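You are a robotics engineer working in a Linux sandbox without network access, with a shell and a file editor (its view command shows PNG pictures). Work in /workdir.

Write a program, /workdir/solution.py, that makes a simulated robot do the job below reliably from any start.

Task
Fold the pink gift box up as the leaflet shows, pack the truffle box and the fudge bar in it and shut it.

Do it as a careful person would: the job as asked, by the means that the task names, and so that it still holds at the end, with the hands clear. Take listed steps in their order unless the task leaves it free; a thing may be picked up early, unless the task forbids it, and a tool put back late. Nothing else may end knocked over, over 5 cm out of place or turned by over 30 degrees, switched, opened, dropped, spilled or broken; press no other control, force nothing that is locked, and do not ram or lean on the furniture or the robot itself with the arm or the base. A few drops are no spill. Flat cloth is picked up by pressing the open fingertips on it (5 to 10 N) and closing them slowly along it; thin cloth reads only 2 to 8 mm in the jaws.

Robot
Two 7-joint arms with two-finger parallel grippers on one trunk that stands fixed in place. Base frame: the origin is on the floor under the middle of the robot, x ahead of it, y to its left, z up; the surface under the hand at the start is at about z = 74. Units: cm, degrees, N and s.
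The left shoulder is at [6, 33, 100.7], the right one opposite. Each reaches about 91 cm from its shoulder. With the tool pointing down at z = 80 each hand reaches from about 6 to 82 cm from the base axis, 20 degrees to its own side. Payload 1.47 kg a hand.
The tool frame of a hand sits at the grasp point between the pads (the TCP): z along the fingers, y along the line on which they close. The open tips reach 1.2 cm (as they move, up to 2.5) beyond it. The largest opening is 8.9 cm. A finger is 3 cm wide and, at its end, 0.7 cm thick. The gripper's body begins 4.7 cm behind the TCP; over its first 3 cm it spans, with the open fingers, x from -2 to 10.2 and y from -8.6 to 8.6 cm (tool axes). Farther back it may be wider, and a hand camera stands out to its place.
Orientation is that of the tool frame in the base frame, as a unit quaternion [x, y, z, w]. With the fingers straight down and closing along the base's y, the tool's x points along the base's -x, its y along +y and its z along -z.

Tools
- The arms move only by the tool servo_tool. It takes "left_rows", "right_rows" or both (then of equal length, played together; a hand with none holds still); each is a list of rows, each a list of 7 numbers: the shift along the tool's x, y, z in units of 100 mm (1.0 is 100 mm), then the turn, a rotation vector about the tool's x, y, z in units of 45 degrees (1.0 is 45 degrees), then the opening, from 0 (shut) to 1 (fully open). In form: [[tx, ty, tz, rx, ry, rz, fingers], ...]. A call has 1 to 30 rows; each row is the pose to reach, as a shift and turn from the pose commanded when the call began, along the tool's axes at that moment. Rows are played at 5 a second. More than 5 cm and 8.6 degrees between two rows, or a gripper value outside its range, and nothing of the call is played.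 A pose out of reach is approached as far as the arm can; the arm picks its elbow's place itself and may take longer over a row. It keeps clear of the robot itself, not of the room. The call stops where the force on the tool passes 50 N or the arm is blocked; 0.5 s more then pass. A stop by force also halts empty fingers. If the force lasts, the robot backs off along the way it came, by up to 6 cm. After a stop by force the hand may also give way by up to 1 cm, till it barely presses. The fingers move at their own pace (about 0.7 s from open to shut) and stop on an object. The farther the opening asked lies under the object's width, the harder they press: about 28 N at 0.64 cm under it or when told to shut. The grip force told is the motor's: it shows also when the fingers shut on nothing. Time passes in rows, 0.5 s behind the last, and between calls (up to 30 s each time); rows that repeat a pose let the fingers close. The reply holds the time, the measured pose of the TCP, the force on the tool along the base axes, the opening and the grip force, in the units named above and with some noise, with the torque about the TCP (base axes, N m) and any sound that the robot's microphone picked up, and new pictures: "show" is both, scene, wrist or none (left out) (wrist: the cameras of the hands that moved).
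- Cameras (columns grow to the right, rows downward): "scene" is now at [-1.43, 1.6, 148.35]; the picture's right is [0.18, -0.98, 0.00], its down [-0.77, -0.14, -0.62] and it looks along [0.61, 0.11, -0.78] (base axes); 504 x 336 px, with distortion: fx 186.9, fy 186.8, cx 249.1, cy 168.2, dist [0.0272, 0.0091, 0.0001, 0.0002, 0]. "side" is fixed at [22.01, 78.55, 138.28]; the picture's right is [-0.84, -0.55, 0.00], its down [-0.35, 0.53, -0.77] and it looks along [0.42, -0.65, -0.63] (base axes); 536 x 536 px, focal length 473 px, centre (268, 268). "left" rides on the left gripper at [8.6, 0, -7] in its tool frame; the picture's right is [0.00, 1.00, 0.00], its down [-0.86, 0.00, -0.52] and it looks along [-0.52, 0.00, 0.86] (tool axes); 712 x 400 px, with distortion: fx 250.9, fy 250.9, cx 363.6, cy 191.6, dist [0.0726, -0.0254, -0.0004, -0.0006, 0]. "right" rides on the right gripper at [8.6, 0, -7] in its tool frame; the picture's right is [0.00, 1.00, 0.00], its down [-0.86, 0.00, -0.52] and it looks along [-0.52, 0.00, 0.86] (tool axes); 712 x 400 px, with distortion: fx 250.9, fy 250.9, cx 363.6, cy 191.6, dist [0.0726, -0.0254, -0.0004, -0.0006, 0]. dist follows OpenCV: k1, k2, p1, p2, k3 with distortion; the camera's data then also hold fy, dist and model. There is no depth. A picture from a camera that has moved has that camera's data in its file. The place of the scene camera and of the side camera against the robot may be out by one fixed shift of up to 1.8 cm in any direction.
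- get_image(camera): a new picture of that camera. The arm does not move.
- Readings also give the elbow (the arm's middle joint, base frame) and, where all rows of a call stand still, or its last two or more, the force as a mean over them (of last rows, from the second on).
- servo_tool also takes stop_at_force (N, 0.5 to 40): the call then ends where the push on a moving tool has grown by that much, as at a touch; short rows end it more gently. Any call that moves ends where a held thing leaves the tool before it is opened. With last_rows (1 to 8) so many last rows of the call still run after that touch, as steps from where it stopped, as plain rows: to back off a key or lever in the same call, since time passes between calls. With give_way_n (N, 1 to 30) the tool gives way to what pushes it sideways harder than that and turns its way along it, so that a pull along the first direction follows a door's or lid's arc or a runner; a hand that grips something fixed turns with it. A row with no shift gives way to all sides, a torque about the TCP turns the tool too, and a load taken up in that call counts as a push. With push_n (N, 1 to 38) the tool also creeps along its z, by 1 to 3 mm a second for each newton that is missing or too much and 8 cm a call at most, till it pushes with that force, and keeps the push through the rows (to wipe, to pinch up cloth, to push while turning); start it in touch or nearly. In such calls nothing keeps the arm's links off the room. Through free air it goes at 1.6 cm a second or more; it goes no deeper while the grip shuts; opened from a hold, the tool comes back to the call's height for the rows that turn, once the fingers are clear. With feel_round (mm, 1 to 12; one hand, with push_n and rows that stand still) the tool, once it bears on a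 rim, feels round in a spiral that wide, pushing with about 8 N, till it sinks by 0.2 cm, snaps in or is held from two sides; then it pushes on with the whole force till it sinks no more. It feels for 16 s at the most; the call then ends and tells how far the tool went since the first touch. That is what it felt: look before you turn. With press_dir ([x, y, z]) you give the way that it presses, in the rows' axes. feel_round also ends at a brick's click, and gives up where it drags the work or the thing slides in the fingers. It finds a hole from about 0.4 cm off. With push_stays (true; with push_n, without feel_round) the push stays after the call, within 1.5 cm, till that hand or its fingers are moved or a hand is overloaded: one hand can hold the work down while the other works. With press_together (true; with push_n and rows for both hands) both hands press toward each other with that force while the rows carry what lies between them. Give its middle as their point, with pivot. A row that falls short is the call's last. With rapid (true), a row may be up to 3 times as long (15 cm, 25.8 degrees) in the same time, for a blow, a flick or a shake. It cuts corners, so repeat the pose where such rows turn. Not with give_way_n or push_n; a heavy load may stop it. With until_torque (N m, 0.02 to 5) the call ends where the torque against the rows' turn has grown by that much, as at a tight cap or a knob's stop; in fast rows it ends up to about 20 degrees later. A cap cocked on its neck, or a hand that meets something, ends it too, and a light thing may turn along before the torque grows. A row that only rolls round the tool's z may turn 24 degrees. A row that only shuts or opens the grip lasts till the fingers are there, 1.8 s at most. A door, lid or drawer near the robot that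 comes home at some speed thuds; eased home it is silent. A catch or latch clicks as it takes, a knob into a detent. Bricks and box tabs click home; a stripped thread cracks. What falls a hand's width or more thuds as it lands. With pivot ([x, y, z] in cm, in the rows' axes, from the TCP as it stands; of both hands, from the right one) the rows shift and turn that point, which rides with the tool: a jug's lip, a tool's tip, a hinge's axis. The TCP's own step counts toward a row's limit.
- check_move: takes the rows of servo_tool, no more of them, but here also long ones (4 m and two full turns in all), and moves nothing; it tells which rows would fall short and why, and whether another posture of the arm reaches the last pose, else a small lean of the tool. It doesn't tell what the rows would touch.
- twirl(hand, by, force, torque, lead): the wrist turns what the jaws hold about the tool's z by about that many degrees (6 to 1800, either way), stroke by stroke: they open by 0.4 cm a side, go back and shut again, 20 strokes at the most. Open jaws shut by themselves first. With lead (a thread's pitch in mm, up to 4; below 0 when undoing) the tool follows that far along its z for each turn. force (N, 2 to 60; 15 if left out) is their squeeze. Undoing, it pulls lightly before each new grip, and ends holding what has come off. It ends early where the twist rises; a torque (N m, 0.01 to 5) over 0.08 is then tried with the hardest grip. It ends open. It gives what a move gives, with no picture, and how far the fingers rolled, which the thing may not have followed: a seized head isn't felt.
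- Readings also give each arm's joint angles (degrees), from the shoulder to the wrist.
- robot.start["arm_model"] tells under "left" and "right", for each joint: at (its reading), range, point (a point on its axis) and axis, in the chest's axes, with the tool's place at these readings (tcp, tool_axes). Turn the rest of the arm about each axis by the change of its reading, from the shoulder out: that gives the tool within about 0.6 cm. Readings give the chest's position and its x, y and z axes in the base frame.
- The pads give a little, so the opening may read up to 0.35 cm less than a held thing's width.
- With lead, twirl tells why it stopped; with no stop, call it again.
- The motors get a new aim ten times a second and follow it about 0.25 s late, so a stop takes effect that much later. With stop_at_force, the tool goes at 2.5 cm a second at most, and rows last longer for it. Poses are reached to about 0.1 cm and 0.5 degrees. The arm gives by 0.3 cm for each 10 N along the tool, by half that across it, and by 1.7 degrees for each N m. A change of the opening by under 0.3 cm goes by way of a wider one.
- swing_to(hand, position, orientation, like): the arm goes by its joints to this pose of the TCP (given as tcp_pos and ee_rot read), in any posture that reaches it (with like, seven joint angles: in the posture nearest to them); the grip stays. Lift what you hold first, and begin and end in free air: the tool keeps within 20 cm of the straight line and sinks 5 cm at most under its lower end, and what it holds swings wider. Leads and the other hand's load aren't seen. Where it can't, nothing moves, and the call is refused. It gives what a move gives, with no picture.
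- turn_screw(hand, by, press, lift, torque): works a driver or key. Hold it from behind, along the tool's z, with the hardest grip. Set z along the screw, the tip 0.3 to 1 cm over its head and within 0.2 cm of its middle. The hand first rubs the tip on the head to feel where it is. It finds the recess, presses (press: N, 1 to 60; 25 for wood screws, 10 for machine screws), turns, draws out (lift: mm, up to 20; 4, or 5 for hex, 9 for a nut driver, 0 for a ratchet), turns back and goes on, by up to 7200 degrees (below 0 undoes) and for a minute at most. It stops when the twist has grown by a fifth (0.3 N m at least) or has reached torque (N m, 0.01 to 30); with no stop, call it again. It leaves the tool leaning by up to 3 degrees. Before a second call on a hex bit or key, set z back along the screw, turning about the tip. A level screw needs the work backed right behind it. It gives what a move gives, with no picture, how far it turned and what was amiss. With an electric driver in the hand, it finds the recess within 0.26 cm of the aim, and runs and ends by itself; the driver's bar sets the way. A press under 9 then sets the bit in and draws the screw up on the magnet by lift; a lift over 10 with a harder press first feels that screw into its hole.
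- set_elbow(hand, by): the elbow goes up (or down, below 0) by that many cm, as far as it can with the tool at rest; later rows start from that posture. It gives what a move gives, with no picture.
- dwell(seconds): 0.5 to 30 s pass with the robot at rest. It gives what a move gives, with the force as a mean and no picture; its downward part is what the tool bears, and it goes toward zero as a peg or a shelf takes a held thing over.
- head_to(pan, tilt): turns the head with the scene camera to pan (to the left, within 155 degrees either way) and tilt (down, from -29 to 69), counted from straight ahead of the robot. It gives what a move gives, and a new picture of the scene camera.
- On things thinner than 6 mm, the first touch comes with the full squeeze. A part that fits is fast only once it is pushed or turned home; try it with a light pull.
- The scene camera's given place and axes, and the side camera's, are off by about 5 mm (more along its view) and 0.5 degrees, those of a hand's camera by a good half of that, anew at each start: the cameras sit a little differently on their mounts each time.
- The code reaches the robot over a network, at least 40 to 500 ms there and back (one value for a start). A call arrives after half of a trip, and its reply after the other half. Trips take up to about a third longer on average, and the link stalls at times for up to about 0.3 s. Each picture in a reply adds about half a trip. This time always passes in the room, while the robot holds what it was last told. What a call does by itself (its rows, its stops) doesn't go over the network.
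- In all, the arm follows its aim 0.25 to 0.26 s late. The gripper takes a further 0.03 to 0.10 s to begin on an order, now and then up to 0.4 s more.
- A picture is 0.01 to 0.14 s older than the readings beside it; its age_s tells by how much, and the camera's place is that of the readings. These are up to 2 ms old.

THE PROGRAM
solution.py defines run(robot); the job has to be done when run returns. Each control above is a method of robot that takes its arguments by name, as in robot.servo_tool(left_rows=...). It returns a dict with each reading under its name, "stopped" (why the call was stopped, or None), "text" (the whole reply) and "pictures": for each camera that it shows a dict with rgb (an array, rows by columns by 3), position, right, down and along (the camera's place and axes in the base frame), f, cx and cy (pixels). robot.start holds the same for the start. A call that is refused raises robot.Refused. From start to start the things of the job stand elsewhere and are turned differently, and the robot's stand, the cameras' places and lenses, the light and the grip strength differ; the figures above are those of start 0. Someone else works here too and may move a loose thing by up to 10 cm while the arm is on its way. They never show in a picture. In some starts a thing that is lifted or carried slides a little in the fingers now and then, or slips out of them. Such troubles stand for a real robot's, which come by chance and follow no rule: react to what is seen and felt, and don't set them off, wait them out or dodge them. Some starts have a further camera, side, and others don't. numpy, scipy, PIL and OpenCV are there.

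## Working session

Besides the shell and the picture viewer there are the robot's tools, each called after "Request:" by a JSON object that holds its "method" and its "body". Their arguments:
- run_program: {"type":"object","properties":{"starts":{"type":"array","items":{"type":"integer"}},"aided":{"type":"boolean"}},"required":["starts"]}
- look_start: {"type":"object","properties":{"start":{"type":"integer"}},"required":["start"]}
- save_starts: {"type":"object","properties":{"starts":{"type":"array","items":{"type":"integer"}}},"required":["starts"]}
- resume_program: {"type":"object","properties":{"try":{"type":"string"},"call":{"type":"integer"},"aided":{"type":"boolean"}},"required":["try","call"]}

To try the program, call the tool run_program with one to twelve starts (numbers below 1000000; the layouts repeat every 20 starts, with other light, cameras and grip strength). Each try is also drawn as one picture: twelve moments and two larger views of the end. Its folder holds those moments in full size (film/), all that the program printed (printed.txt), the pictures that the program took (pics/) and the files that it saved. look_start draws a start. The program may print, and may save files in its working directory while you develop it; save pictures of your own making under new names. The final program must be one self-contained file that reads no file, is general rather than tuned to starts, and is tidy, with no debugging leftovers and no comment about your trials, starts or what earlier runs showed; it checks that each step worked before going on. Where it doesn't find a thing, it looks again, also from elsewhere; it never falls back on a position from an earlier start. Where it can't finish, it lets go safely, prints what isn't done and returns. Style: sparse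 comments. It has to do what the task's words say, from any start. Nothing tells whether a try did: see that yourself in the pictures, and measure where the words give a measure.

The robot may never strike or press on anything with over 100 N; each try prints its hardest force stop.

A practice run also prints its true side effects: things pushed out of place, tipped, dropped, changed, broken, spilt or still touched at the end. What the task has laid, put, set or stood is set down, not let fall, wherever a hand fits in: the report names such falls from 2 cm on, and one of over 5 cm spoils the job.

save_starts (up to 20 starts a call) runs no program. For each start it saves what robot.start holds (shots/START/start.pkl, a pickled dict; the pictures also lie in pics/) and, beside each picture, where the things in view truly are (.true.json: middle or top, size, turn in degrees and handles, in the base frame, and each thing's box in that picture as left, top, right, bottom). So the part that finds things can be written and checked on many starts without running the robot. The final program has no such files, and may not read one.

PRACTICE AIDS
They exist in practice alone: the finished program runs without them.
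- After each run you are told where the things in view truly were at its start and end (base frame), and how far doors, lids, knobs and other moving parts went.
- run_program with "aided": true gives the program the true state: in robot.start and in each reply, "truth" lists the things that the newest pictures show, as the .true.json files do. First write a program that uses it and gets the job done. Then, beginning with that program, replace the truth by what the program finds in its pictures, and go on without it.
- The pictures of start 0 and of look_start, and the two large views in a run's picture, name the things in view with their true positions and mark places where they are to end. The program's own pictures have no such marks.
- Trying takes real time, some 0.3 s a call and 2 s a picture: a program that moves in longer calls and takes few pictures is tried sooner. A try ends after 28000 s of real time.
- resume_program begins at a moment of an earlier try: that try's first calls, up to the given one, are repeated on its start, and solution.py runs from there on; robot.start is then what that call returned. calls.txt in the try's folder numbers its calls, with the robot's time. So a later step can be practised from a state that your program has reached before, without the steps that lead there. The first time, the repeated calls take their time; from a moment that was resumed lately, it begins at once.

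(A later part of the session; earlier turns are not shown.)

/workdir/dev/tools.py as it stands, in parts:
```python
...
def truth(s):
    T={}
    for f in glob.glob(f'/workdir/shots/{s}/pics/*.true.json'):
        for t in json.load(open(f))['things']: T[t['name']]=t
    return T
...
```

```bash
cd /workdir/dev; cat work.py walls.py table.py
```

```text
JOINT_GIVE = np.array([3e-6, 2e-5, 8e-6, 8e-6, 5e-5, 3e-5, 5e-5])
OTHER = {"left": "right", "right": "left"}
SCOOP_OPEN = 4.5


class Job:
    def __init__(self, robot):
        self.arms = Arms(robot)
        self.box = None

    def move(self, hand, path, **options):
        path = [path] if isinstance(path, Pose) else path
        if not self.arms.go({hand: [self.box.pose(q) for q in path]}, **options):
            raise Stop(f"the {hand} hand was held up")

    def here(self, hand):
        aim = self.arms.aim[hand]
        return Pose(self.box.local(aim.p), self.box.R.T @ aim.R, aim.w)

    def hover(self, hand, pose, back=6.0, up=5.0):
        self.move(hand, pose.moved(up * UP - back * pose.R[:, 2]), cm=4.8, deg=8.4)

    def lookout(self, hand):
        """A pose on the hand's own side, clear of the box, from which its camera sees the box."""
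        side = [0, -SIGN[hand]]
        return Pose(self.box.o + [-4, 26 * side[1], 22], leaning(side, 52), MAX_OPEN)

    def park(self, hand, back=6.0, up=5.0):
        arms, goal = self.arms, self.lookout(hand)
        q = arms.aim[hand]
        q = q.moved(-back * q.R[:, 2])
        end = goal if angle_between(q.R, goal.R) < 65 else goal.but(R=q.R)
        if not arms.go({hand: [q, q.moved(up * UP), end, end]}, cm=4.8, deg=8.4):
            raise Stop(f"the {hand} hand was held up")
        if end is not goal or np.abs(np.degrees(arms.chain[hand].posture(goal)[0]) - arms.joints(hand)).max() > 35:
            log("   reposture", hand, np.round(arms.joints(hand)))
            arms.swing(hand, goal)

    def give(self, hand):
        J = self.arms.chain[hand].forward(np.radians(self.arms.joints(hand)))[2][:3]
        return (J * JOINT_GIVE) @ J.T

    def press(self, hands, force):
        """Bear straight down, making up for the way the arms give."""
        arms, want = self.arms, force * UP
        felt = {h: np.zeros(3) for h in hands}
        for _ in range(4):
            arms.go({h: [arms.aim[h].moved(-0.85 * self.give(h) @ (want - felt[h]))] * 5 for h in hands})
            felt = {h: arms.mean_force(h) for h in hands}
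            if all(abs(f[2] - force) < 0.15 * force + 0.5 and np.linalg.norm(f[:2]) < 0.1 * force + 0.7 for f in felt.values()):
                break
        log("press", {h: np.round(f, 1).tolist() for h, f in felt.items()})

    def hold_down(self, hand, pose, force=18.0):
        self.move(hand, [pose.moved([0, 0, 1.5]), pose.moved([0, 0, 0.4]), pose, pose])
        self.rest = self.arms.aim[hand]
        self.press([hand], force)

    def let_up(self, hand):
        self.arms.go({hand: [self.rest, self.rest, self.rest.moved([0, 0, 0.5]), self.rest.moved([0, 0, 2])]})


def standing(u, v, R):
    """Closed fingers with their lowest edge on the flat card at (u, v)."""
    return finger_at([u, v, CARD], R, x=-PAD_HALF)


def ramp(crease, deg, length, pitch, depth, over=0.0, roll=0.0, yaw=0.0, finger=0, gap=SCOOP_OPEN):
    """The fingers' narrow side against a flap's free edge, reaching past it by depth."""
    R = leaning(crease.out, 0)
    y = R[:, 1]
    R = rot(np.cross(UP, crease.out), pitch) @ rot(np.cross(crease.out, y), yaw) @ rot(np.cross(y, UP), roll) @ R
    side = finger * (gap / 2 + PAD_THICK)
    edge = crease.at(deg, length - over) - crease.along(deg + 90) * CARD / 2
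    return finger_at(edge + side * y, R, gap, x=PAD_HALF, y=side, up=depth)


def scoop(crease, length, top, lift=1.1, over=0.5, gap=SCOOP_OPEN):
    """One finger lifts the edge by friction, the other gets below it and takes it up like a ramp."""
    def deg(height):
        return np.degrees(np.arcsin(height / length))

    clear = 0.12
    roll = np.degrees(np.arcsin((lift - clear) / (gap + 2 * PAD_THICK)))
    path = [ramp(crease, 0, length, -1.5, -clear, o, -1.5, 4, 1, gap) for o in (-1.0, -0.3, 0, over / 2, over)]
    path += [ramp(crease, deg(s * (lift - clear)), length, -1.5, -clear, over, s * (roll + 1.5) - 1.5, 4, 1, gap) for s in (0.35, 0.7, 1)]
    path += [ramp(crease, deg(lift - clear), length, 0, -clear, over, roll, 0, 1, gap)]
    path += [ramp(crease, deg(lift), length, 0, lift - clear, over, roll, -4, -1, gap)]
    for s in (0.2, 0.4, 0.6, 0.8, 1):
        path.append(ramp(crease, deg(lift + 2.2 * s), length, 35 * s, lift - clear, over * (1 - 0.4 * s), roll * (1 - s), -4, -1, gap))
    for a in steps(deg(lift + 2.2), 55, min(6.0, 100 / length))[1:]:
        s = (a - deg(lift + 2.2)) / (55 - deg(lift + 2.2))
        path.append(ramp(crease, a, length, 35, lift - clear + 0.6 * s, 0.6 * over * (1 - s), 0, -4 * (1 - s), -1, gap))
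    R = leaning(crease.out, 35)
    for a in steps(55, top, min(8.0, 140 / length))[1:]:
        path.append(finger_at(crease.at(a, length - lift - 0.5) - crease.along(a + 90) * CARD / 2, R, gap, x=PAD_HALF))
    return path


MIDDLE = np.array([0.0, 5.5, 0.0])


DRAG_PAIRS = [((-14, 0), (14, 0)), ((-13.5, 9.6), (13.5, -9.6)), ((-13.5, -9.6), (13.5, 9.6)), ((0, 28.5), (0, -9.5)),
              ((-12.3, 20.5), (13.5, -9.6)), ((12.3, 20.5), (-13.5, -9.6))]
RIM = np.concatenate([np.linspace(a, b, 5) for *_, shape in PANELS.values() for a, b in zip(shape, np.roll(shape, 1, 0))])


def plan_drag(J, goal):
    """The pair of panels and the way that bring the flat blank nearest to its goal in one stroke."""
    box, best = J.box, (np.inf,)
    need = (goal.yaw - box.yaw + 180) % 360 - 180
    s = np.linspace(0, 1, 13)
    for pair in DRAG_PAIRS + [p[::-1] for p in DRAG_PAIRS]:
        d = box.R @ flat(np.subtract(*pair), 0)
        line = np.degrees(np.arctan2(d[1], d[0]))
        if not 35 <= line <= 145:
            continue
        for share, dx, dy, bulge in product((1, 0.6), (0, -4, 3), (0, 6, 12), (0, 6, 12)):
            turn = share * np.clip(need, 33 - line, 147 - line)
            end = goal.at(MIDDLE) + [dx, dy, 0]
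            way = []
            for k in s:
                centre = box.at(MIDDLE) * (1 - k) + end * k + np.array([dx / 2, bulge, 0]) * np.sin(np.pi * k)
                way.append(Box(*(centre - rot(UP, box.yaw + k * turn) @ MIDDLE), box.yaw + k * turn))
            room = np.array([J.table.room(b.at(flat(RIM))) for b in way])
            tips = np.array([b.at(flat(pair)) for b in way])
            far = np.linalg.norm(tips[..., :2] - [J.arms.chain[h].shoulder[:2] for h in HANDS], axis=-1)
            cost = (abs(need - turn) / 4 + np.hypot(dx, dy) + 0.1 * bulge + 0.05 * max(far.max(), 70)
                    + 30 * max(0, min(2.5, room[0]) - room.min()) + 30 * max(0, J.table.edge + 3 - tips[..., 0].min())
                    + 5 * max(0, far.max() - 79) + 5 * max(0, 27 - far.min()))
            best = min(best, (cost, pair, way), key=lambda c: c[0])
    log("drag", round(best[0], 1), best[1], np.round(best[2][-1].o, 1), round(best[2][-1].yaw))
    return best[1:]


def drag(J, pair, way):
    arms = J.arms
    facing = {h: unit(arms.chain[h].shoulder[:2] * [1, 2.2] - way[6].at(flat(p))[:2]) for h, p in zip(HANDS, pair)}
    facing = {h: [0.6 * f[0], SIGN[h] * -0.8] for h, f in facing.items()}

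    def poses(box, z=0.0):
        return {h: finger_at(box.at(flat(p, CARD + z)), leaning(facing[h], 28), x=-PAD_HALF) for h, p in zip(HANDS, pair)}

    for h, q in poses(way[0], 12).items():
        arms.swing(h, q)
    arms.go(poses(way[0], 1))
    arms.go(poses(way[0]), cm=0.5)
    J.press(HANDS, 7.0)
    sunk = {h: arms.aim[h].p - q.p for h, q in poses(way[0]).items()}
    arms.go({h: [poses(b)[h].moved(sunk[h]) for b in way + way[-1:] * 2] for h in HANDS}, cm=1.5)
    log("slid", {h: np.round(arms.mean_force(h), 1).tolist() for h in HANDS})
    arms.go(poses(way[-1], 0.5), cm=0.4)
    arms.go(poses(way[-1], 14))


def place_blank(J):
    goal = J.table.first_place()
    for _ in range(6):
        off = J.box.o - goal.o
        if abs((J.box.yaw + 180) % 360 - 180) < 8 and abs(off[0]) < 1.8 and -2 < off[1] < 3:
            return
        drag(J, *plan_drag(J, goal))
        J.see("slid")
        log(np.round(J.box.o, 1), round(J.box.yaw, 1))


def lift_flap(J, hand, name, length, top, holding, **options):
    J.hover(OTHER[hand], holding)
    J.hover(hand, scoop(J.box.crease(name), length, top, **options)[0])
    J.hold_down(OTHER[hand], holding)
    J.see("held")
    path = scoop(J.box.crease(name), length, top, **options)
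    J.move(hand, [path[0].moved([0, 0, 1])])
    J.move(hand, path + [path[-1]] * 3)
    J.see("scooped", force=hand)
    J.move(hand, [ramp(J.box.crease(name), a, length, 35, d) for a, d in ((55, 1.5), (42, 1.5), (32, 1.0), (32, -1.5))], cm=2)
    J.let_up(OTHER[hand])
    J.see("lifted " + name)


def bend_front(J):
    J.hold_down("left", standing(-4.5, 4.0, leaning([0, 1], 45)), 18)
    J.see("held")
    crease = J.box.crease("front")
    path = [ramp(crease, 30, WALL, 35, d) for d in (-1, 1.0)] + [ramp(crease, a, WALL, 35, 1.3) for a in (40, 50)]
    for a in steps(60, 171):
        point = crease.at(a, np.interp(a, [60, 100, 180], [5.0, 5.6, 4.4])) - crease.along(a + 90) * CARD / 2
        path.append(finger_at(point, leaning([0, -1], np.interp(a, [60, 110], [35, 3])), SCOOP_OPEN, x=PAD_HALF))
    J.move("right", path + [path[-1]] * 3)
    J.see("bent", force="right")
    J.move("right", path[:5:-2] + [path[6].moved([0, -4, 3])])
    J.let_up("left")
    J.see("front")


def bend_back(J, goal):
    holding = standing(-21, 1, leaning([-0.3, -1], 35))
    J.move("right", J.here("right").moved([0, -2, 10]))
    J.hover("right", holding)
    J.hold_down("right", holding, 16)
    J.see("held")
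    crease = J.box.crease("back", (-4, HALF_V))
    first = J.box.angles["back"] - 6
    angles = steps(first, goal, 5)
    path = [pushing(crease, a, np.interp(a, [70, 125], [16.5, 10]), leaning([0, 1], np.interp(a, [45, 110], [65, 30])), SCOOP_OPEN) for a in angles]
    away = path[0].moved(-11 * crease.along(first + 180))
    J.move("left", [away] + path + [path[-1]] * 3)
    J.see("bent", force="left")
    back = [q for q, a in zip(path, angles) if a > 62][::-2]
    J.move("left", back + [back[-1].moved([0, 6, 0])])
    J.let_up("right")
    J.see("back")


class Table:
    """The near edge, the foot of the leaflet's stand and the slab's outline."""

    def __init__(self, edge, stand, slab):
        self.edge, self.stand, self.slab = edge, stand, slab

    def room(self, points):
        x, y, yaw = self.slab
        d = np.abs((points[:, :2] - [x, y]) @ rot(UP, yaw)[:2, :2]) - [6.5, 12.5]
        slab = np.where(d.max(1) > 0, np.linalg.norm(np.maximum(d, 0), axis=1), d.max(1))
        return min(slab.min(), self.stand - points[:, 0].max())

    def first_place(self):
        for y in np.arange(5.0, 45.0):
            box = Box(self.edge + 24.5, y, 74.0, 0)
            if self.room(box.at(flat(np.r_[RIM, [(-4, -19), (4, -19)]]))) > 3:
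                break
        return box
```

```bash
cd /workdir/dev; cat sides.py aid.py e10.py; cat e8.py; cat build.sh lg
```

```text
def astride(box, name, u, lean, w, r):
    """Fingers on both sides of an upright panel, leaning along it toward the nearer end."""
    crease = box.crease(name, (u, PANELS[name][1][1]))
    deg, side = box.angles.get(name, 0), np.array([np.sign(u), 0, 0])
    z = -(crease.along(deg) * np.cos(np.radians(lean)) + side * np.sin(np.radians(lean)))
    return finger_at(crease.at(deg, r), frame(z, x=-side), 0).but(w=w)


def ear_path(box, side, end, top=140):
    s, back = SIGN[side], end == "back"
    crease = box.crease(f"{side} {end} ear", (s * EAR_U, HALF_V + 2.7 if back else -HALF_V - 3.7))
    path = []
    for a in steps(-40 if back else -80, top, 12):
        swing = np.radians(np.interp(a, [40, 130], [0, 40]) if back else 0)
        lean = np.interp(a, [40, 130], [58, 42]) if back else np.interp(a, [-50, 20], [0, 22])
        path.append((a, pushing(crease, a, 4.4, leaning([s * np.cos(swing), -np.sin(swing)], lean))))
    return path


def rolled(box, side, outer, inner):
    """The side wall with its outer part at one angle and its inner part pointing at another."""
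    top = min((inner - outer) / 2, 90)
    return box.folded(**{side + " outer": outer, side + " top": top, side + " inner": inner - outer - top})


def one_finger(point, normal, R, w, finger, edges):
    """Pose in which one finger of the open hand touches a plane at a point, pressing along its normal."""
    outline = (PAD_HALF, 0, 0), (PAD_HALF, PAD_THICK, 0), (1.1, 1.35, -1.0)
    corners = np.array([(s * x, finger * (w / 2 + y), z) for x, y, z in outline for s in edges]) @ R.T
    lead = corners @ normal
    weight = np.exp((lead - lead.max()) / 0.15)
    contact = weight @ corners / weight.sum()
    return finger_at(np.asarray(point, float) - contact - normal * (lead.max() - contact @ normal), R, w)


def nutcracker(point, normal, R, back, back_normal, least=0.0, most=7.5, edges=(-1, 1)):
    """One finger presses at a point while the other reaches to the plane behind it."""
    finger = 1 if R[:, 1] @ back_normal > 0 else -1
    w = most
    for _ in range(2):
        pose = one_finger(point, normal, R, w, finger, edges)
        tip = pose.p + R @ [0, -finger * w / 2, reach(w)]
        w = float(np.clip(w + (tip - back) @ back_normal / max(finger * R[:, 1] @ back_normal, 0.2), least, most))
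    return one_finger(point, normal, R, w, finger, edges)


def lift_path(box, side, top=98):
    """From below a side flap that stands off the table, up to upright."""
    crease, length = box.crease(side + " outer"), SIDE_END - HALF_U
    path = [ramp(crease, a, length, 35, d, gap=0) for a, d in ((14, -1.5), (14, 1.4), (22, 1.7), (30, 2), (38, 2.2), (46, 2.3))]
    return path + [pushing(crease, a, 10.6, leaning(crease.out, 35)) for a in steps(55, top)]


def roll_path(box, side):
    s, path = SIGN[side], []
    wall = box.crease(side + " outer")

    def turned(b):
        return rot([0, s, 0], np.interp(b, [180, 215], [20, 0])) @ leaning([0, -1], 35)

    def contact(b):
        state = rolled(box, side, 92, b)
        normal = wall.along(b + 90)
        return state, state.crease(side + " inner", (s * 17.8, -1.6)).o + np.interp(b, [110, 140, 215, 240, 270], [3.7, 4.3, 4.6, 4.5, 3.5]) * wall.along(b) - normal * CARD / 2, normal

    state, point, normal = contact(105)
    a, b = Pose(point, leaning(wall.out, 35), 0), Pose(point, turned(105), 0)
    path += [(state, touching(point, normal, a.towards(b, k).R)) for k in np.linspace(0, 1, 9)]
    for b in list(steps(105, 180, 11))[1:] + list(steps(180, 270, 7))[1:]:
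        state, point, normal = contact(b)
        back = wall.at(90, 3) + np.interp(b, [140, 190], [1.5, -0.15]) * wall.out
        path.append((state, nutcracker(point, normal, turned(b), back, -wall.out, most=np.interp(b, [105, 150], [0, 7]), edges=(-1,))))
    return path


def take(J, hand, name, u, lean, **angles):
    """Grip the front wall or the tuck flap, set it to these angles and bear on it a little."""
    r, w = {"front": (3.4, 4.0), "lid": (9.0, 7.0)}[name]
    J.grip = lambda box, w=0.0: astride(box, name, u, lean, w, r)
    q = J.grip(J.box, w)
    J.hover(hand, q, 9, 2)
    J.move(hand, [q.moved(-7.5 * q.R[:, 2]), q, q, q.but(w=0), q.but(w=0)], cm=2.5)
    set_held(J, hand, **angles)
    log("took", hand, round(J.arms.last[hand + "_gripper_width"], 2), np.round(J.box.R.T @ J.arms.mean_force(hand), 1))


def set_held(J, hand, **angles):
    way = [J.box.folded(**{k: J.box.angles.get(k, 0) * (1 - s) + a * s for k, a in angles.items()}) for s in (0.25, 0.5, 0.75, 1, 1, 1)]
    J.move(hand, [J.grip(b).moved([0, 0, -0.12]) for b in way], cm=1.5, deg=4)
    J.box = way[-1]


def leave(J, hand):
    q = J.here(hand).but(w=4.5)
    J.move(hand, [q] * 3)
    J.park(hand, 8, 3)


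def carry(J, hand, goal):
    q = J.here(hand).moved([0, 0, 0.25])
    a = J.box
    turn = (goal.yaw - a.yaw + 180) % 360 - 180
    way = [Box(*(a.o + s * (goal.o - a.o)), a.yaw + s * turn, a.angles) for s in np.linspace(0, 1, 9)]
    J.arms.go({hand: [b.pose(q) for b in way] + [way[-1].pose(q.moved([0, 0, -0.25]))] * 2}, cm=2, deg=4)
    J.box = way[-1]


def fold_ear(J, side, end, top=140):
    path = [q for _, q in ear_path(J.box, side, end, top)]
    J.hover(side, path[0], 8, 2)
    J.move(side, path + path[-1:] * 3, cm=2.5)
    J.see("ear bent", force=side)
    J.move(side, path[-2:-int(top / 23) - 3:-1], cm=3)
    J.park(side, 7, 3)
    J.see(side + " " + end + " ear")


def raise_side(J, side, top=97):
    crease, length = J.box.crease(side + " outer"), TAB_END - HALF_U
    path = scoop(crease, length, top, lift=1.3, over=0.45, gap=6.0)
    J.hover(side, path[0], 0, 6)
    J.move(side, [path[0].moved([0, 0, 1])])
    J.move(side, path + path[-1:] * 3)
    J.see("raised", force=side)
    J.move(side, path[-2:-6:-1] + [ramp(crease, a, length, 35, d, gap=6.0) for a, d in ((55, 1.5), (42, 1.5), (36, 1.0), (36, -2))], cm=3)
    J.park(side, 3, 3)
    J.see(side + " side")


def roll_side(J, side, **held):
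    path = lift_path(J.box, side)
    J.hover(side, path[0].moved([2 * SIGN[side], 0, 0]), 4, 3)
    J.move(side, [path[0].moved([2 * SIGN[side], 0, 1])] + path + path[-1:] * 2, cm=2.5)
    J.see("lifted", force=side)
    if J.box.angles[side + " outer"] < 75:
        raise Stop("side not up")
    set_held(J, OTHER[side], **held)
    path = [q for _, q in roll_path(J.box, side)]
    J.move(side, path[:9] + path[8:9] * 2, cm=2.5)
    for i, j in ((9, 18), (18, 24), (24, 26), (26, 28), (28, 30)):
        J.move(side, path[i:j] + path[i:j][-1:] * 2, cm=2.5)
        J.see("rolled %d w%.2f" % (j, J.arms.last[side + "_gripper_width"]), force=side)
        if np.linalg.norm(J.arms.mean_force(side)) > 25:
            raise Stop("jammed")
    for w, z in ((0, 0.2), (1.3, 0.2), (0, 0.2), (0, -0.2), (0, -0.6), (1.6, -0.6)):
        J.move(side, [path[-1].but(w=w).moved([0, 0, z])] * 4)
        J.see("pinched %.2f" % J.arms.last[side + "_gripper_width"], force=side)
    J.move(side, [path[-1].but(w=4)] * 3)
    J.park(side, 7, 2)
    J.see(side + " rolled")
    if J.box.angles[side + " outer"] < 80:
        raise Stop("not latched")


import pickle
TRUE = {"front": "front wall", "back": "back wall", "lid": "lid", "tuck": "tuck flap"}
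for _s in HANDS:
    TRUE.update({_s + " outer": _s + " outer wall", _s + " top": _s + " wall top", _s + " inner": _s + " inner wall",
                 _s + " front ear": _s + " front ear", _s + " back ear": _s + " back ear", _s + " wing": _s + " lid wing"})
SHORT = {k: "".join(w[0] for w in k.split()).capitalize() if " " in k else k for k in TRUE}


def with_model(start):
    if "arm_model" in start:
        return start
    return {**start, "arm_model": pickle.load(open("/workdir/shots/7/start.pkl", "rb"))["arm_model"]}


def log(*a):
    with open("log.txt", "a") as f:
        print(*a, file=f)


def things(r):
    t = r.get("truth") or []
    if isinstance(t, dict):
        t = t["things"]
    return {x["name"]: x for x in t}


def true_box(T, old):
    n = "pink gift box"
    angles = dict(old.angles) if old else {}
    angles.update({k: T[n + " " + v]["now"] for k, v in TRUE.items() if n + " " + v in T})
    if n + " back wall" not in T and n + " lid" in T and n in T:
        p = Box(*T[n]["centre"][:2], 74.0, T[n]["yaw"]).local(T[n + " lid"]["pivot"])
        angles["back"] = np.degrees(np.arctan2(p[2] - 0.15, p[1] - HALF_V))
    model = Box(0, 0, 0, 0, angles)
    P, Q = [], []
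    if n in T:
        P.append((0, 0)), Q.append(T[n]["centre"][:2])
    for k in ("front", "back", "lid", "tuck", "left outer", "right outer", "left top", "right top", "left inner", "right inner"):
        chain, seen = k, True
        while chain != "base":
            seen, chain = seen and n + " " + TRUE[chain] in T, PANELS[chain][0]
        if seen:
            P.append(model.crease(k).o[:2]), Q.append(T[n + " " + TRUE[k]]["pivot"][:2])
    if len(P) < 3:
        return Box(*old.o, old.yaw, angles) if n not in T else Box(*T[n]["centre"][:2], 74.0, T[n]["yaw"], angles)
    P, Q = np.array(P, float), np.array(Q, float)
    a, b = P - P.mean(0), Q - Q.mean(0)
    yaw = np.degrees(np.arctan2((a[:, 0] * b[:, 1] - a[:, 1] * b[:, 0]).sum(), (a * b).sum()))
    o = Q.mean(0) - rot(UP, yaw)[:2, :2] @ P.mean(0)
    return Box(o[0], o[1], 74.0, yaw, angles)


def _see(J, tag="", cams=("left", "right"), force=None):
    T = {}
    for c in cams:
        J.arms.look(c)
        T.update(things(J.arms.last_pic))
    old, J.box, J.T = J.box, true_box(T, J.box), T
    s = " ".join("%s=%.0f" % (SHORT[k], v) for k, v in J.box.angles.items() if abs(v - (old.angles.get(k, 0) if old else 0)) >= 1.2)
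    if old is not None:
        d, t = old.local(J.box.o)[:2], J.box.yaw - old.yaw
        if np.abs(d).max() > 0.12 or abs(t) > 0.5:
            s += " moved %s %.1f" % (np.round(d, 1).tolist(), t)
    if "pink gift box" in T and T["pink gift box"]["tilt"]:
        s += " tilt %s" % T["pink gift box"]["tilt"]
    if force:
        s += " f%s" % np.round(J.box.R.T @ J.arms.mean_force(force), 1).tolist()
    log("%s [t=%.0f]" % (tag, J.arms.last["t"]), s)


Job.see = _see


def _trace(A, dense, i, j):
    skip = ("stops so far", "left joints allow", "right joints allow", "t:", "left_", "right_", "chest", "head pan", "time")
    notes = [l for l in A.last["text"].split("\n") if l.strip() and not l.startswith(skip) and "by as much as was asked" not in l]
    off = {h: round(float(np.linalg.norm(A.pose(h).p - v[j - 1].p)), 1) for h, v in dense.items()}
    if notes or (max(off.values()) > 2.5 and not A.last["stopped"]):
        log("   !", off, " / ".join(notes)[:200])


Arms.trace = _trace


def aided_table(J, edge):
    J.see("start", ("left", "scene", "right"))
    s = J.T["marble slab"]
    J.table = Table(edge, edge + 54, (s["centre"][0], s["centre"][1], s["yaw"]))


def guarded(steps, known={"front": 85, "back": 60}):
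    def run(robot):
        J = Job(robot)
        J.box = Box(47, 27, 74, -90, known)
        J.see("start", ("left", "scene", "right"))
        try:
            steps(J)
        except Stop as e:
            log("STOP", e)
    return run


@guarded
def run(J):
    take(J, "left", "lid", -8.8, 84, back=68)
    J.see("held")
    roll_side(J, "right", back=91, lid=J.box.angles["lid"] + 2)
    leave(J, "left")
    J.see("left")
    take(J, "right", "front", 5, 35, front=89)
    roll_side(J, "left", front=89)
    leave(J, "right")
    J.see("left")


def run(robot):
    J = Job(robot)
    aided_table(J, 27.5)
    place_blank(J)
    if abs(J.box.yaw) > 12:
        return
    lift_flap(J, "right", "front", WALL, 75, standing(0, 0.5, leaning([0, 1], 40)))
    if J.box.angles["front"] < 20:
        return
    bend_front(J, 164)
    J.withdraw("left"), J.withdraw("right")
    lift_flap(J, "left", "back", TUCK_END - HALF_V, 72, standing(0, -0.5, leaning([0, -1], 25)), lift=1.5, over=0.4)
    if J.box.angles["back"] < 20:
        return
    bend_back(J, 159)
    J.withdraw("left"), J.withdraw("right")
    J.see("end", ("side",))
#!/bin/bash
cd /workdir/dev; cat "$@" > ../solution.py; python3 -c "import ast;ast.parse(open('/workdir/solution.py').read())"
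#!/bin/bash
cd /workdir/runs; n=${1:-1}; for d in $(ls -d */ | tail -$n); do echo "== $d"; sed -E 's/ e\[[^]]*\] a[0-9.]+//g' ${d}log.txt | cut -c1-${2:-220}; done
```

```bash
cd /workdir/runs/026_start7; ls; tail -12 calls.txt; cat log.txt; cat printed.txt | head; ls pics | tail; ls film
```

```text
calls.txt
film
film.png
log.txt
pics
printed.txt
solution.py
306 410.8 s get_image
307 411.0 s get_image
308 412.2 s servo_tool
309 414.5 s servo_tool
310 416.8 s swing_to
311 417.8 s servo_tool
312 417.9 s get_image
313 418.0 s get_image
314 419.7 s servo_tool
315 421.9 s servo_tool
316 422.0 s get_image
317 422.1 s get_image
start [t=310] Lo=44 Lt=1 Li=1 Lfe=87 Lbe=73 Ro=45 Rt=1 Ri=1 Rfe=87 Rbe=71 moved [0.2, 0.4] -0.4
took left 0.26 [-0.1  0.5  1.2]
held [t=317] back=66 lid=2
lifted [t=323] Ro=91 Rt=8 Ri=7 Rfe=92 Rbe=92 moved [-0.3, -0.2] -1.1 f[1.2, -0.3, -0.2]
rolled 18 w5.19 [t=334] front=84 back=89 Lbe=85 Rt=70 Ri=28 Rfe=90 Rbe=90 lid=6 moved [-0.4, -0.4] -1.7 f[3.1, -0.8, 3.3]
rolled 24 w3.35 [t=337] front=86 Rt=96 Ri=47 moved [-0.2, -0.1] -1.0 f[2.3, 0.7, 3.9]
rolled 26 w2.49 [t=339] Rt=98 Ri=57 f[3.8, 2.4, 5.1]
rolled 28 w2.05 [t=340] Rt=92 Ri=71 f[2.1, 1.4, 3.4]
rolled 30 w1.95 [t=342] Rt=90 Ri=74 moved [0.1, -0.2] -0.5 f[-0.1, 2.3, 1.0]
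pinched 1.79 [t=344] Lbe=83 Rt=83 Ri=84 moved [0.1, -0.2] -0.2 f[0.7, 2.0, 0.5]
pinched 1.77 [t=346] Ri=85 moved [0.0, -0.1] -0.5 f[0.7, 2.1, 0.3]
pinched 0.94 [t=347] Rt=70 Ri=110 moved [-0.3, -0.2] -0.6 f[1.8, 1.4, 0.5]
pinched 0.94 [t=349]  moved [-0.1, -0.1] -0.4 f[4.9, 1.6, 5.1]
pinched 0.96 [t=351]  f[7.4, 0.7, 11.1]
pinched 1.67 [t=353] Rt=75 Ri=104 moved [0.1, 0.1] 1.1 f[2.8, 0.6, 1.6]
   reposture right [143.  51. -98. 131.  35.  39.  34.]
right rolled [t=363] Lo=39 Lw=1 Rt=76 moved [0.5, 0.7] 3.2
left [t=367] Ri=103 moved [0.1, -0.4] 1.6
took right 0.29 [-0.1 -0.1  0.1]
lifted [t=381] Lo=90 Lt=10 Li=8 Lfe=90 Lbe=90 f[-1.5, 0.5, -0.3]
rolled 18 w4.82 [t=390] Lt=83 Li=13 moved [0.1, 0.1] -0.5 f[-6.4, 0.3, 4.9]
rolled 24 w3.38 [t=393] Lt=93 Li=48 f[-5.2, -0.2, 5.8]
rolled 26 w2.51 [t=395] Lt=95 Li=60 f[-4.4, -0.0, 5.4]
rolled 28 w2.08 [t=396] Lt=93 Li=69 f[-4.2, -0.4, 5.7]
rolled 30 w2.05 [t=398] Lt=91 Li=71 f[-2.5, -0.4, 4.5]
pinched 1.99 [t=400] Lt=90 Li=74 f[-2.0, 0.8, 0.5]
pinched 1.82 [t=402] Lt=85 Li=81 moved [-0.1, -0.1] 0.3 tilt 1 f[0.4, 0.3, 0.3]
pinched 0.91 [t=405] Lo=90 Lt=70 Li=110 moved [0.2, -0.0] 0.3 f[-0.8, 0.9, 0.2]
pinched 0.91 [t=407]  f[-6.4, -3.5, 13.8]
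pinched 0.91 [t=409]  f[-7.1, -5.1, 20.9]
pinched 1.62 [t=411] Lt=75 Li=104 f[-0.9, -0.1, -0.3]
   reposture left [-36. -25.   1. 153.  44.  30. -70.]
left rolled [t=418] back=84 lid=0
left [t=422] 
350_right.json
350_right.png
355_left.json
355_left.png
356_right.json
356_right.png
359_left.json
359_left.png
360_right.json
360_right.png
00_310s.png
01_310s.png
02_310s.png
03_330s.png
04_349s.png
05_349s.png
06_368s.png
07_368s.png
08_387s.png
09_409s.png
10_409s.png
11_422s.png
```

```bash
cd /workdir/dev; cat tools.py pic.py clear.py; ls ../pics | head -50
```

```text
import json,pickle,glob,os,sys
sys.path.insert(0,'/workdir/dev')
from base import *
def load_cam(png):
    d=json.load(open(png[:-4]+'.json')); d['rgb']=cv2.imread(png)[:,:,::-1].copy(); return Camera(d)
def truth(s):
    T={}
    for f in glob.glob(f'/workdir/shots/{s}/pics/*.true.json'):
        for t in json.load(open(f))['things']: T[t['name']]=t
    return T
def start(s): return pickle.load(open(f'/workdir/shots/{s}/start.pkl','rb'))
def save(name,rgb,scale=1):
    if scale!=1: rgb=cv2.resize(rgb,None,fx=scale,fy=scale,interpolation=cv2.INTER_CUBIC if scale>1 else cv2.INTER_AREA)
    cv2.imwrite('/workdir/pics/'+name,rgb[:,:,::-1])
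def ortho(cam,o,ex,ey,w,h,res):
    u,v=np.meshgrid(np.arange(0,w,res),np.arange(0,h,res))
    P=np.array(o)+u[...,None]*np.array(ex)+v[...,None]*np.array(ey)
    uv=cam.project(P).astype(np.float32)
    return cv2.remap(cam.rgb,uv[...,0],uv[...,1],cv2.INTER_CUBIC)
def montage(ims,cols):
    h=max(i.shape[0] for i in ims); w=max(i.shape[1] for i in ims)
    rows=(len(ims)+cols-1)//cols
    W=np.zeros((h*rows,w*cols,3),np.uint8)
    for k,i in enumerate(ims): W[(k//cols)*h:(k//cols)*h+i.shape[0],(k%cols)*w:(k%cols)*w+i.shape[1]]=i
    return W
import sys,glob,re
from tools import *
def pictures(tag):
    run=sorted(glob.glob('/workdir/runs/%s*'%tag))[-1]
    calls=[(int(l.split()[0]),float(l.split()[1])) for l in open(run+'/calls.txt') if l.split()[0].isdigit() and ('get_image' in l or 'head_to' in l)]
    fs=sorted(glob.glob(run+'/pics/*.png'),key=lambda f:int(os.path.basename(f).split('_')[0]))
    return [(t,n,f) for (n,t),f in zip(calls[::-1],fs[::-1])][::-1]
if __name__=='__main__':
    P=pictures(sys.argv[1]); ims=[]
    for spec in sys.argv[3:]:
        t,cam,*crop=spec.split(':')
        tt,n,f=min([p for p in P if p[2].endswith(cam+'.png')],key=lambda p:abs(p[0]-float(t)))
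        im=cv2.imread(f)[:,:,::-1]
        if crop:
            x0,y0,x1,y1=map(int,crop[0].split(',')); im=im[y0:y1,x0:x1]
        print(os.path.basename(f),tt,'call',n); ims.append(im)
    save('a.png',montage(ims,2),float(sys.argv[2]))
"""offline: hand vs panels clearance, and IK along paths"""
import pickle,sys
def load(*files):
    ns={}
    exec("\n".join(open('/workdir/dev/'+f).read() for f in files),ns)
    return ns
import numpy as np, cv2
def boxpts(x,y,z,step=0.45):
    ax=[np.linspace(a,b,max(2,int(abs(b-a)/step)+2)) for a,b in (x,y,z)]
    g=np.stack(np.meshgrid(*ax,indexing='ij'),-1)
    m=np.zeros(g.shape[:3],bool); m[[0,-1]]=True; m[:,[0,-1]]=True; m[:,:,[0,-1]]=True
    return g[m]
def hand_parts(w):
    r=float(np.interp(w,[0,2,4,6,7.5,8.9],[2.55,2.53,2.42,2.1,1.75,1.25]))
    P={}
    Y=np.interp(w,[0,4.5,8.9],[5.2,7.3,8.7]); Z=np.interp(w,[0,4.5,8.9],[-3.8,-5.2,-7])
    for s,n in ((1,'+'),(-1,'-')):
        P['pad'+n]=np.r_[boxpts((-1.55,1.55),(w/2,w/2+.7),(r-4.2,r)),boxpts((-1.1,1.1),(w/2+.7,w/2+1.35),(r-4.2,r-1))]*[1,s,1]
        line=[(w/2+1.35,r-4.2),(w/2+2.0,r-5.2),(Y,Z),(Y,Z-1.2),(5.2,-8.5)]; inner=[(w/2+.2,r-4.2),(max(w/2-2,.3),-4.7)]
        L=np.concatenate([np.linspace(a,b,7) for l in (line,inner) for a,b in zip(l,l[1:])])
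        P['link'+n]=np.array([(x,s*y,z) for x in (-1.4,0,1.4) for y,z in L])
    P['body']=np.r_[boxpts((-2.6,2.6),(-5.2,5.2),(-9,-4.7),.9),boxpts((-3.6,3.6),(-5.2,5.2),(-15.5,-9),1.2),boxpts((-5.8,-3.4),(-2,2),(-12.2,-8.3),1)]
    P['cam']=np.r_[boxpts((7.4,11),(-1.4,1.4),(-10,-6.7),.8),np.linspace((3.7,0,-12),(8,0,-9.5),6)]
    a=np.linspace(0,6.28,16)
    P['wrist']=np.array([(rr*np.cos(t),rr*np.sin(t),z) for z,rr in ((-16,4),(-19,4),(-22,5),(-26,5.5),(-30,5.5)) for t in a])
    return P
def poly_dist(pts,poly):
    poly=np.array(poly,float); a=poly; b=np.roll(poly,-1,0); d=b-a
    t=np.clip(((pts[:,None]-a)*d).sum(-1)/(d*d).sum(-1),0,1)
    dist=np.linalg.norm(pts[:,None]-a-t[...,None]*d,axis=-1).min(1)
    y=pts[:,1:2]; cross=((a[:,1]>y)!=(b[:,1]>y))&(pts[:,0:1]<a[:,0]+(y-a[:,1])*d[:,0]/np.where(d[:,1]==0,1e-9,d[:,1]))
    return np.where(cross.sum(1)%2==1,-dist,dist)
def clearance(ns,box,pose,skip=()):
    out={}
    for part,P in hand_parts(pose.w).items():
        W=pose.p+P@pose.R.T
        out[part,'table']=W[:,2].min()
        for name,(_,_,_,shape) in ns['PANELS'].items():
            if name in skip: continue
            R,t=box.placing(name); q=(W-t)@R
            dz=np.abs(q[:,2]-.15)-.15
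            near=dz<2
            if not near.any(): continue
            d=poly_dist(q[near,:2],shape)
            out[part,name]=np.hypot(np.maximum(d,0),np.maximum(dz[near],0)).min()
    return out
def report(ns,items,limit=0.8,skip=()):
    """items: (tag, box, pose)"""
    for tag,box,pose in items:
        c=clearance(ns,box,pose,skip)
        print(tag,'w%.1f'%pose.w,' '.join('%s/%s:%.1f'%(a,''.join(x[0] for x in b.split()) if ' ' in b else b,v) for (a,b),v in sorted(c.items(),key=lambda k:k[1]) if v<limit))
START=pickle.load(open('/workdir/shots/7/start.pkl','rb'))
def ik(ns,hand,box,path):
    ch=ns['Chain'](START,hand); q,m,c=ch.posture(box.pose(path[0])); Q=[q];M=[m]
    for p in path[1:]:
        q,m,c=ch.solve(box.pose(p),q,15); Q.append(q);M.append(m)
    Q=np.degrees(Q)
    return 'miss %.1f  lo %s hi %s'%(max(M),np.round(Q.min(0)).astype(int).tolist(),np.round(Q.max(0)).astype(int).tolist())
def between(a,b):
    from scipy.spatial import cKDTree
    A,B=[p.p+np.concatenate(list(hand_parts(p.w).values()))@p.R.T for p in (a,b)]
    return cKDTree(A).query(B)[0].min()
a.png
all_scene.png
all_side.png
blank0.png
fing.png
hand.png
leaf.png
ortho_all.png
```

View /workdir/runs/026_start7/film.png

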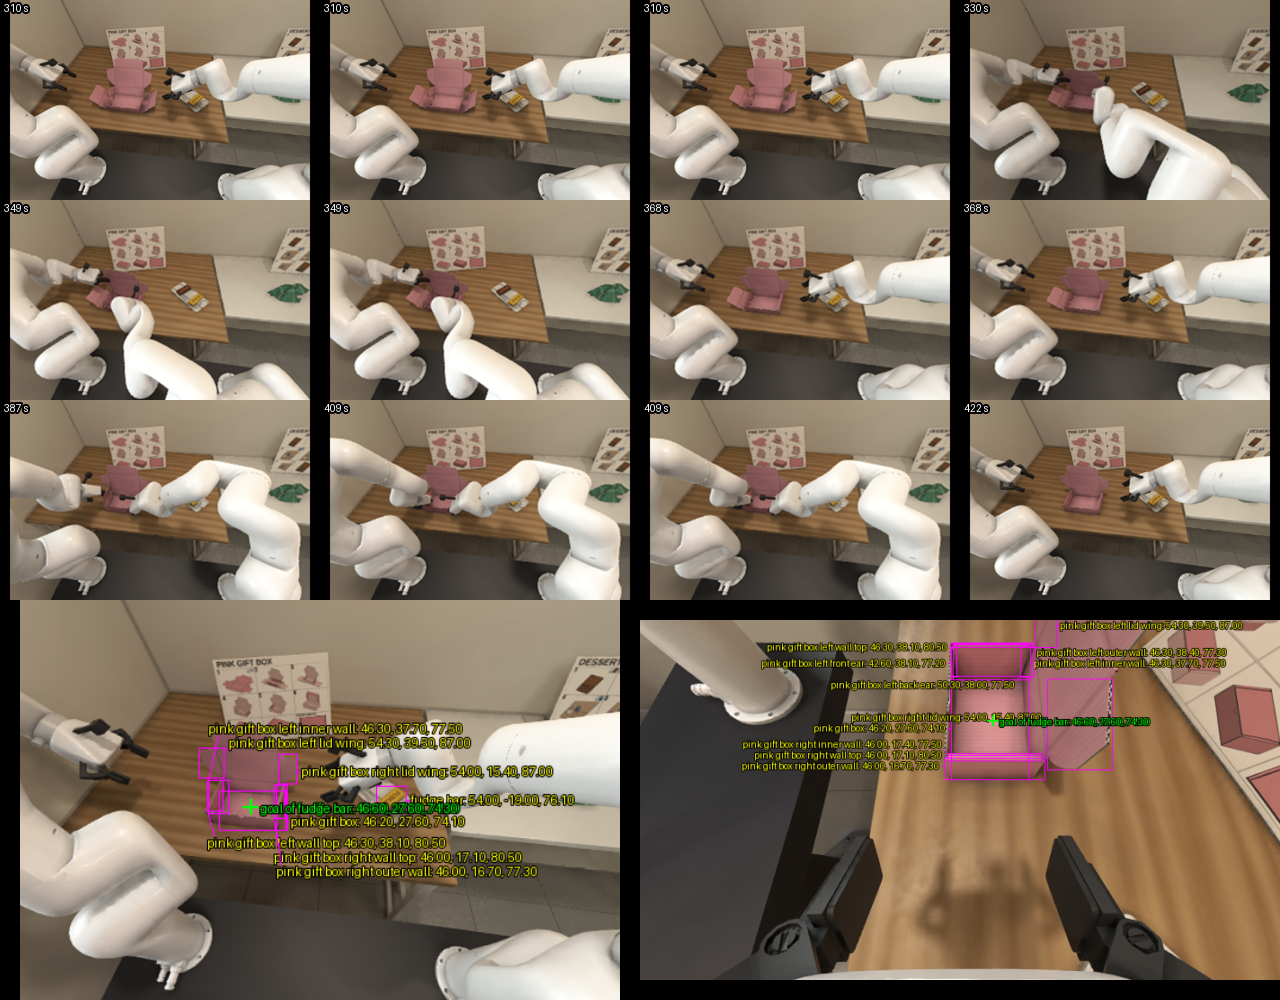

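```bash
cd /workdir/dev; python3 pic.py 026 1.4 422:left 422:right; python3 -c "
from tools import *
T=truth(7)
for k,v in T.items():
    print(k,{a:b for a,b in v.items() if a not in ('name','box')})
"
```

```text
359_left.png 422.0 call 316
360_right.png 422.1 call 317
pink gift box {'centre': [48.2, 17.1, 74.1], 'size': [21.6, 13.3, 0.3], 'yaw': -87.0, 'tilt': 0, 'foot_top_z': [74.0, 74.3]}
truffle box {'centre': [61.8, -11.3, 76.1], 'size': [10.5, 4.4, 1.8], 'yaw': 131.0, 'tilt': 0, 'foot_top_z': [75.2, 77.0]}
pink gift box inside {'top': [48.6, 17.2, 74.3], 'size': [17.2, 10.6], 'yaw': -87.0}
fudge bar {'centre': [54.0, -19.0, 76.1], 'size': [10.5, 4.4, 1.8], 'yaw': 138.0, 'tilt': 0, 'foot_top_z': [75.2, 77.0]}
pink gift box left front ear {'centre': [37.7, 30.0, 74.1], 'handles': [[38.0, 32.5, 74.1]], 'moves': 'turns', 'axis': [1.0, 0.06, 0.0], 'pivot': [37.7, 27.0, 74.1], 'now': -0.0, 'shut_open': [90.0, 0.0]}
pink gift box left outer wall {'centre': [47.4, 31.1, 74.1], 'moves': 'turns', 'axis': [1.0, 0.06, 0.0], 'pivot': [47.6, 28.0, 74.1], 'now': 0.0, 'shut_open': [90.0, 0.0]}
pink gift box right inner wall {'centre': [49.5, -3.7, 74.1], 'handles': [[49.6, -6.1, 74.1]], 'moves': 'turns', 'axis': [-1.0, -0.06, 0.0], 'pivot': [49.3, -0.6, 74.1], 'now': 0.0, 'shut_open': [90.0, 0.0]}
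pink gift box left wall top {'centre': [47.2, 34.6, 74.1], 'moves': 'turns', 'axis': [1.0, 0.06, 0.0], 'pivot': [47.2, 34.2, 74.1], 'now': 0.0, 'shut_open': [90.0, 0.0]}
marble slab {'centre': [57.9, -15.2, 74.6], 'size': [13.0, 25.0, 1.2], 'yaw': 135.0, 'tilt': 0, 'foot_top_z': [74.0, 75.2]}
pink gift box front wall {'centre': [38.4, 16.6, 74.1], 'moves': 'turns', 'axis': [-0.06, 1.0, 0.0], 'pivot': [41.6, 16.7, 74.1], 'now': 0.0, 'shut_open': [90.0, 0.0]}
pink gift box left inner wall {'centre': [47.0, 38.0, 74.1], 'handles': [[46.8, 40.3, 74.1]], 'moves': 'turns', 'axis': [1.0, 0.06, 0.0], 'pivot': [47.1, 34.9, 74.1], 'now': 0.0, 'shut_open': [90.0, 0.0]}
pink gift box right wall top {'centre': [49.3, -0.3, 74.1], 'moves': 'turns', 'axis': [-1.0, -0.06, 0.0], 'pivot': [49.2, 0.0, 74.1], 'now': 0.0, 'shut_open': [90.0, 0.0]}
pink gift box left back ear {'centre': [57.1, 31.2, 74.1], 'handles': [[56.5, 33.6, 74.1]], 'moves': 'turns', 'axis': [1.0, 0.06, 0.0], 'pivot': [57.4, 28.2, 74.1], 'now': 0.0, 'shut_open': [90.0, 0.0]}
pink gift box right front ear {'centre': [39.4, 3.1, 74.1], 'handles': [[39.9, 0.7, 74.1]], 'moves': 'turns', 'axis': [-1.0, -0.06, 0.0], 'pivot': [39.0, 6.1, 74.1], 'now': -0.0, 'shut_open': [90.0, 0.0]}
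pink gift box right outer wall {'centre': [49.0, 3.2, 74.1], 'moves': 'turns', 'axis': [-1.0, -0.06, 0.0], 'pivot': [48.9, 6.3, 74.1], 'now': 0.0, 'shut_open': [90.0, 0.0]}
pink gift box back wall {'centre': [58.0, 17.7, 74.1], 'moves': 'turns', 'axis': [0.06, -1.0, 0.0], 'pivot': [54.8, 17.5, 74.1], 'now': -0.0, 'shut_open': [90.0, 0.0]}
```

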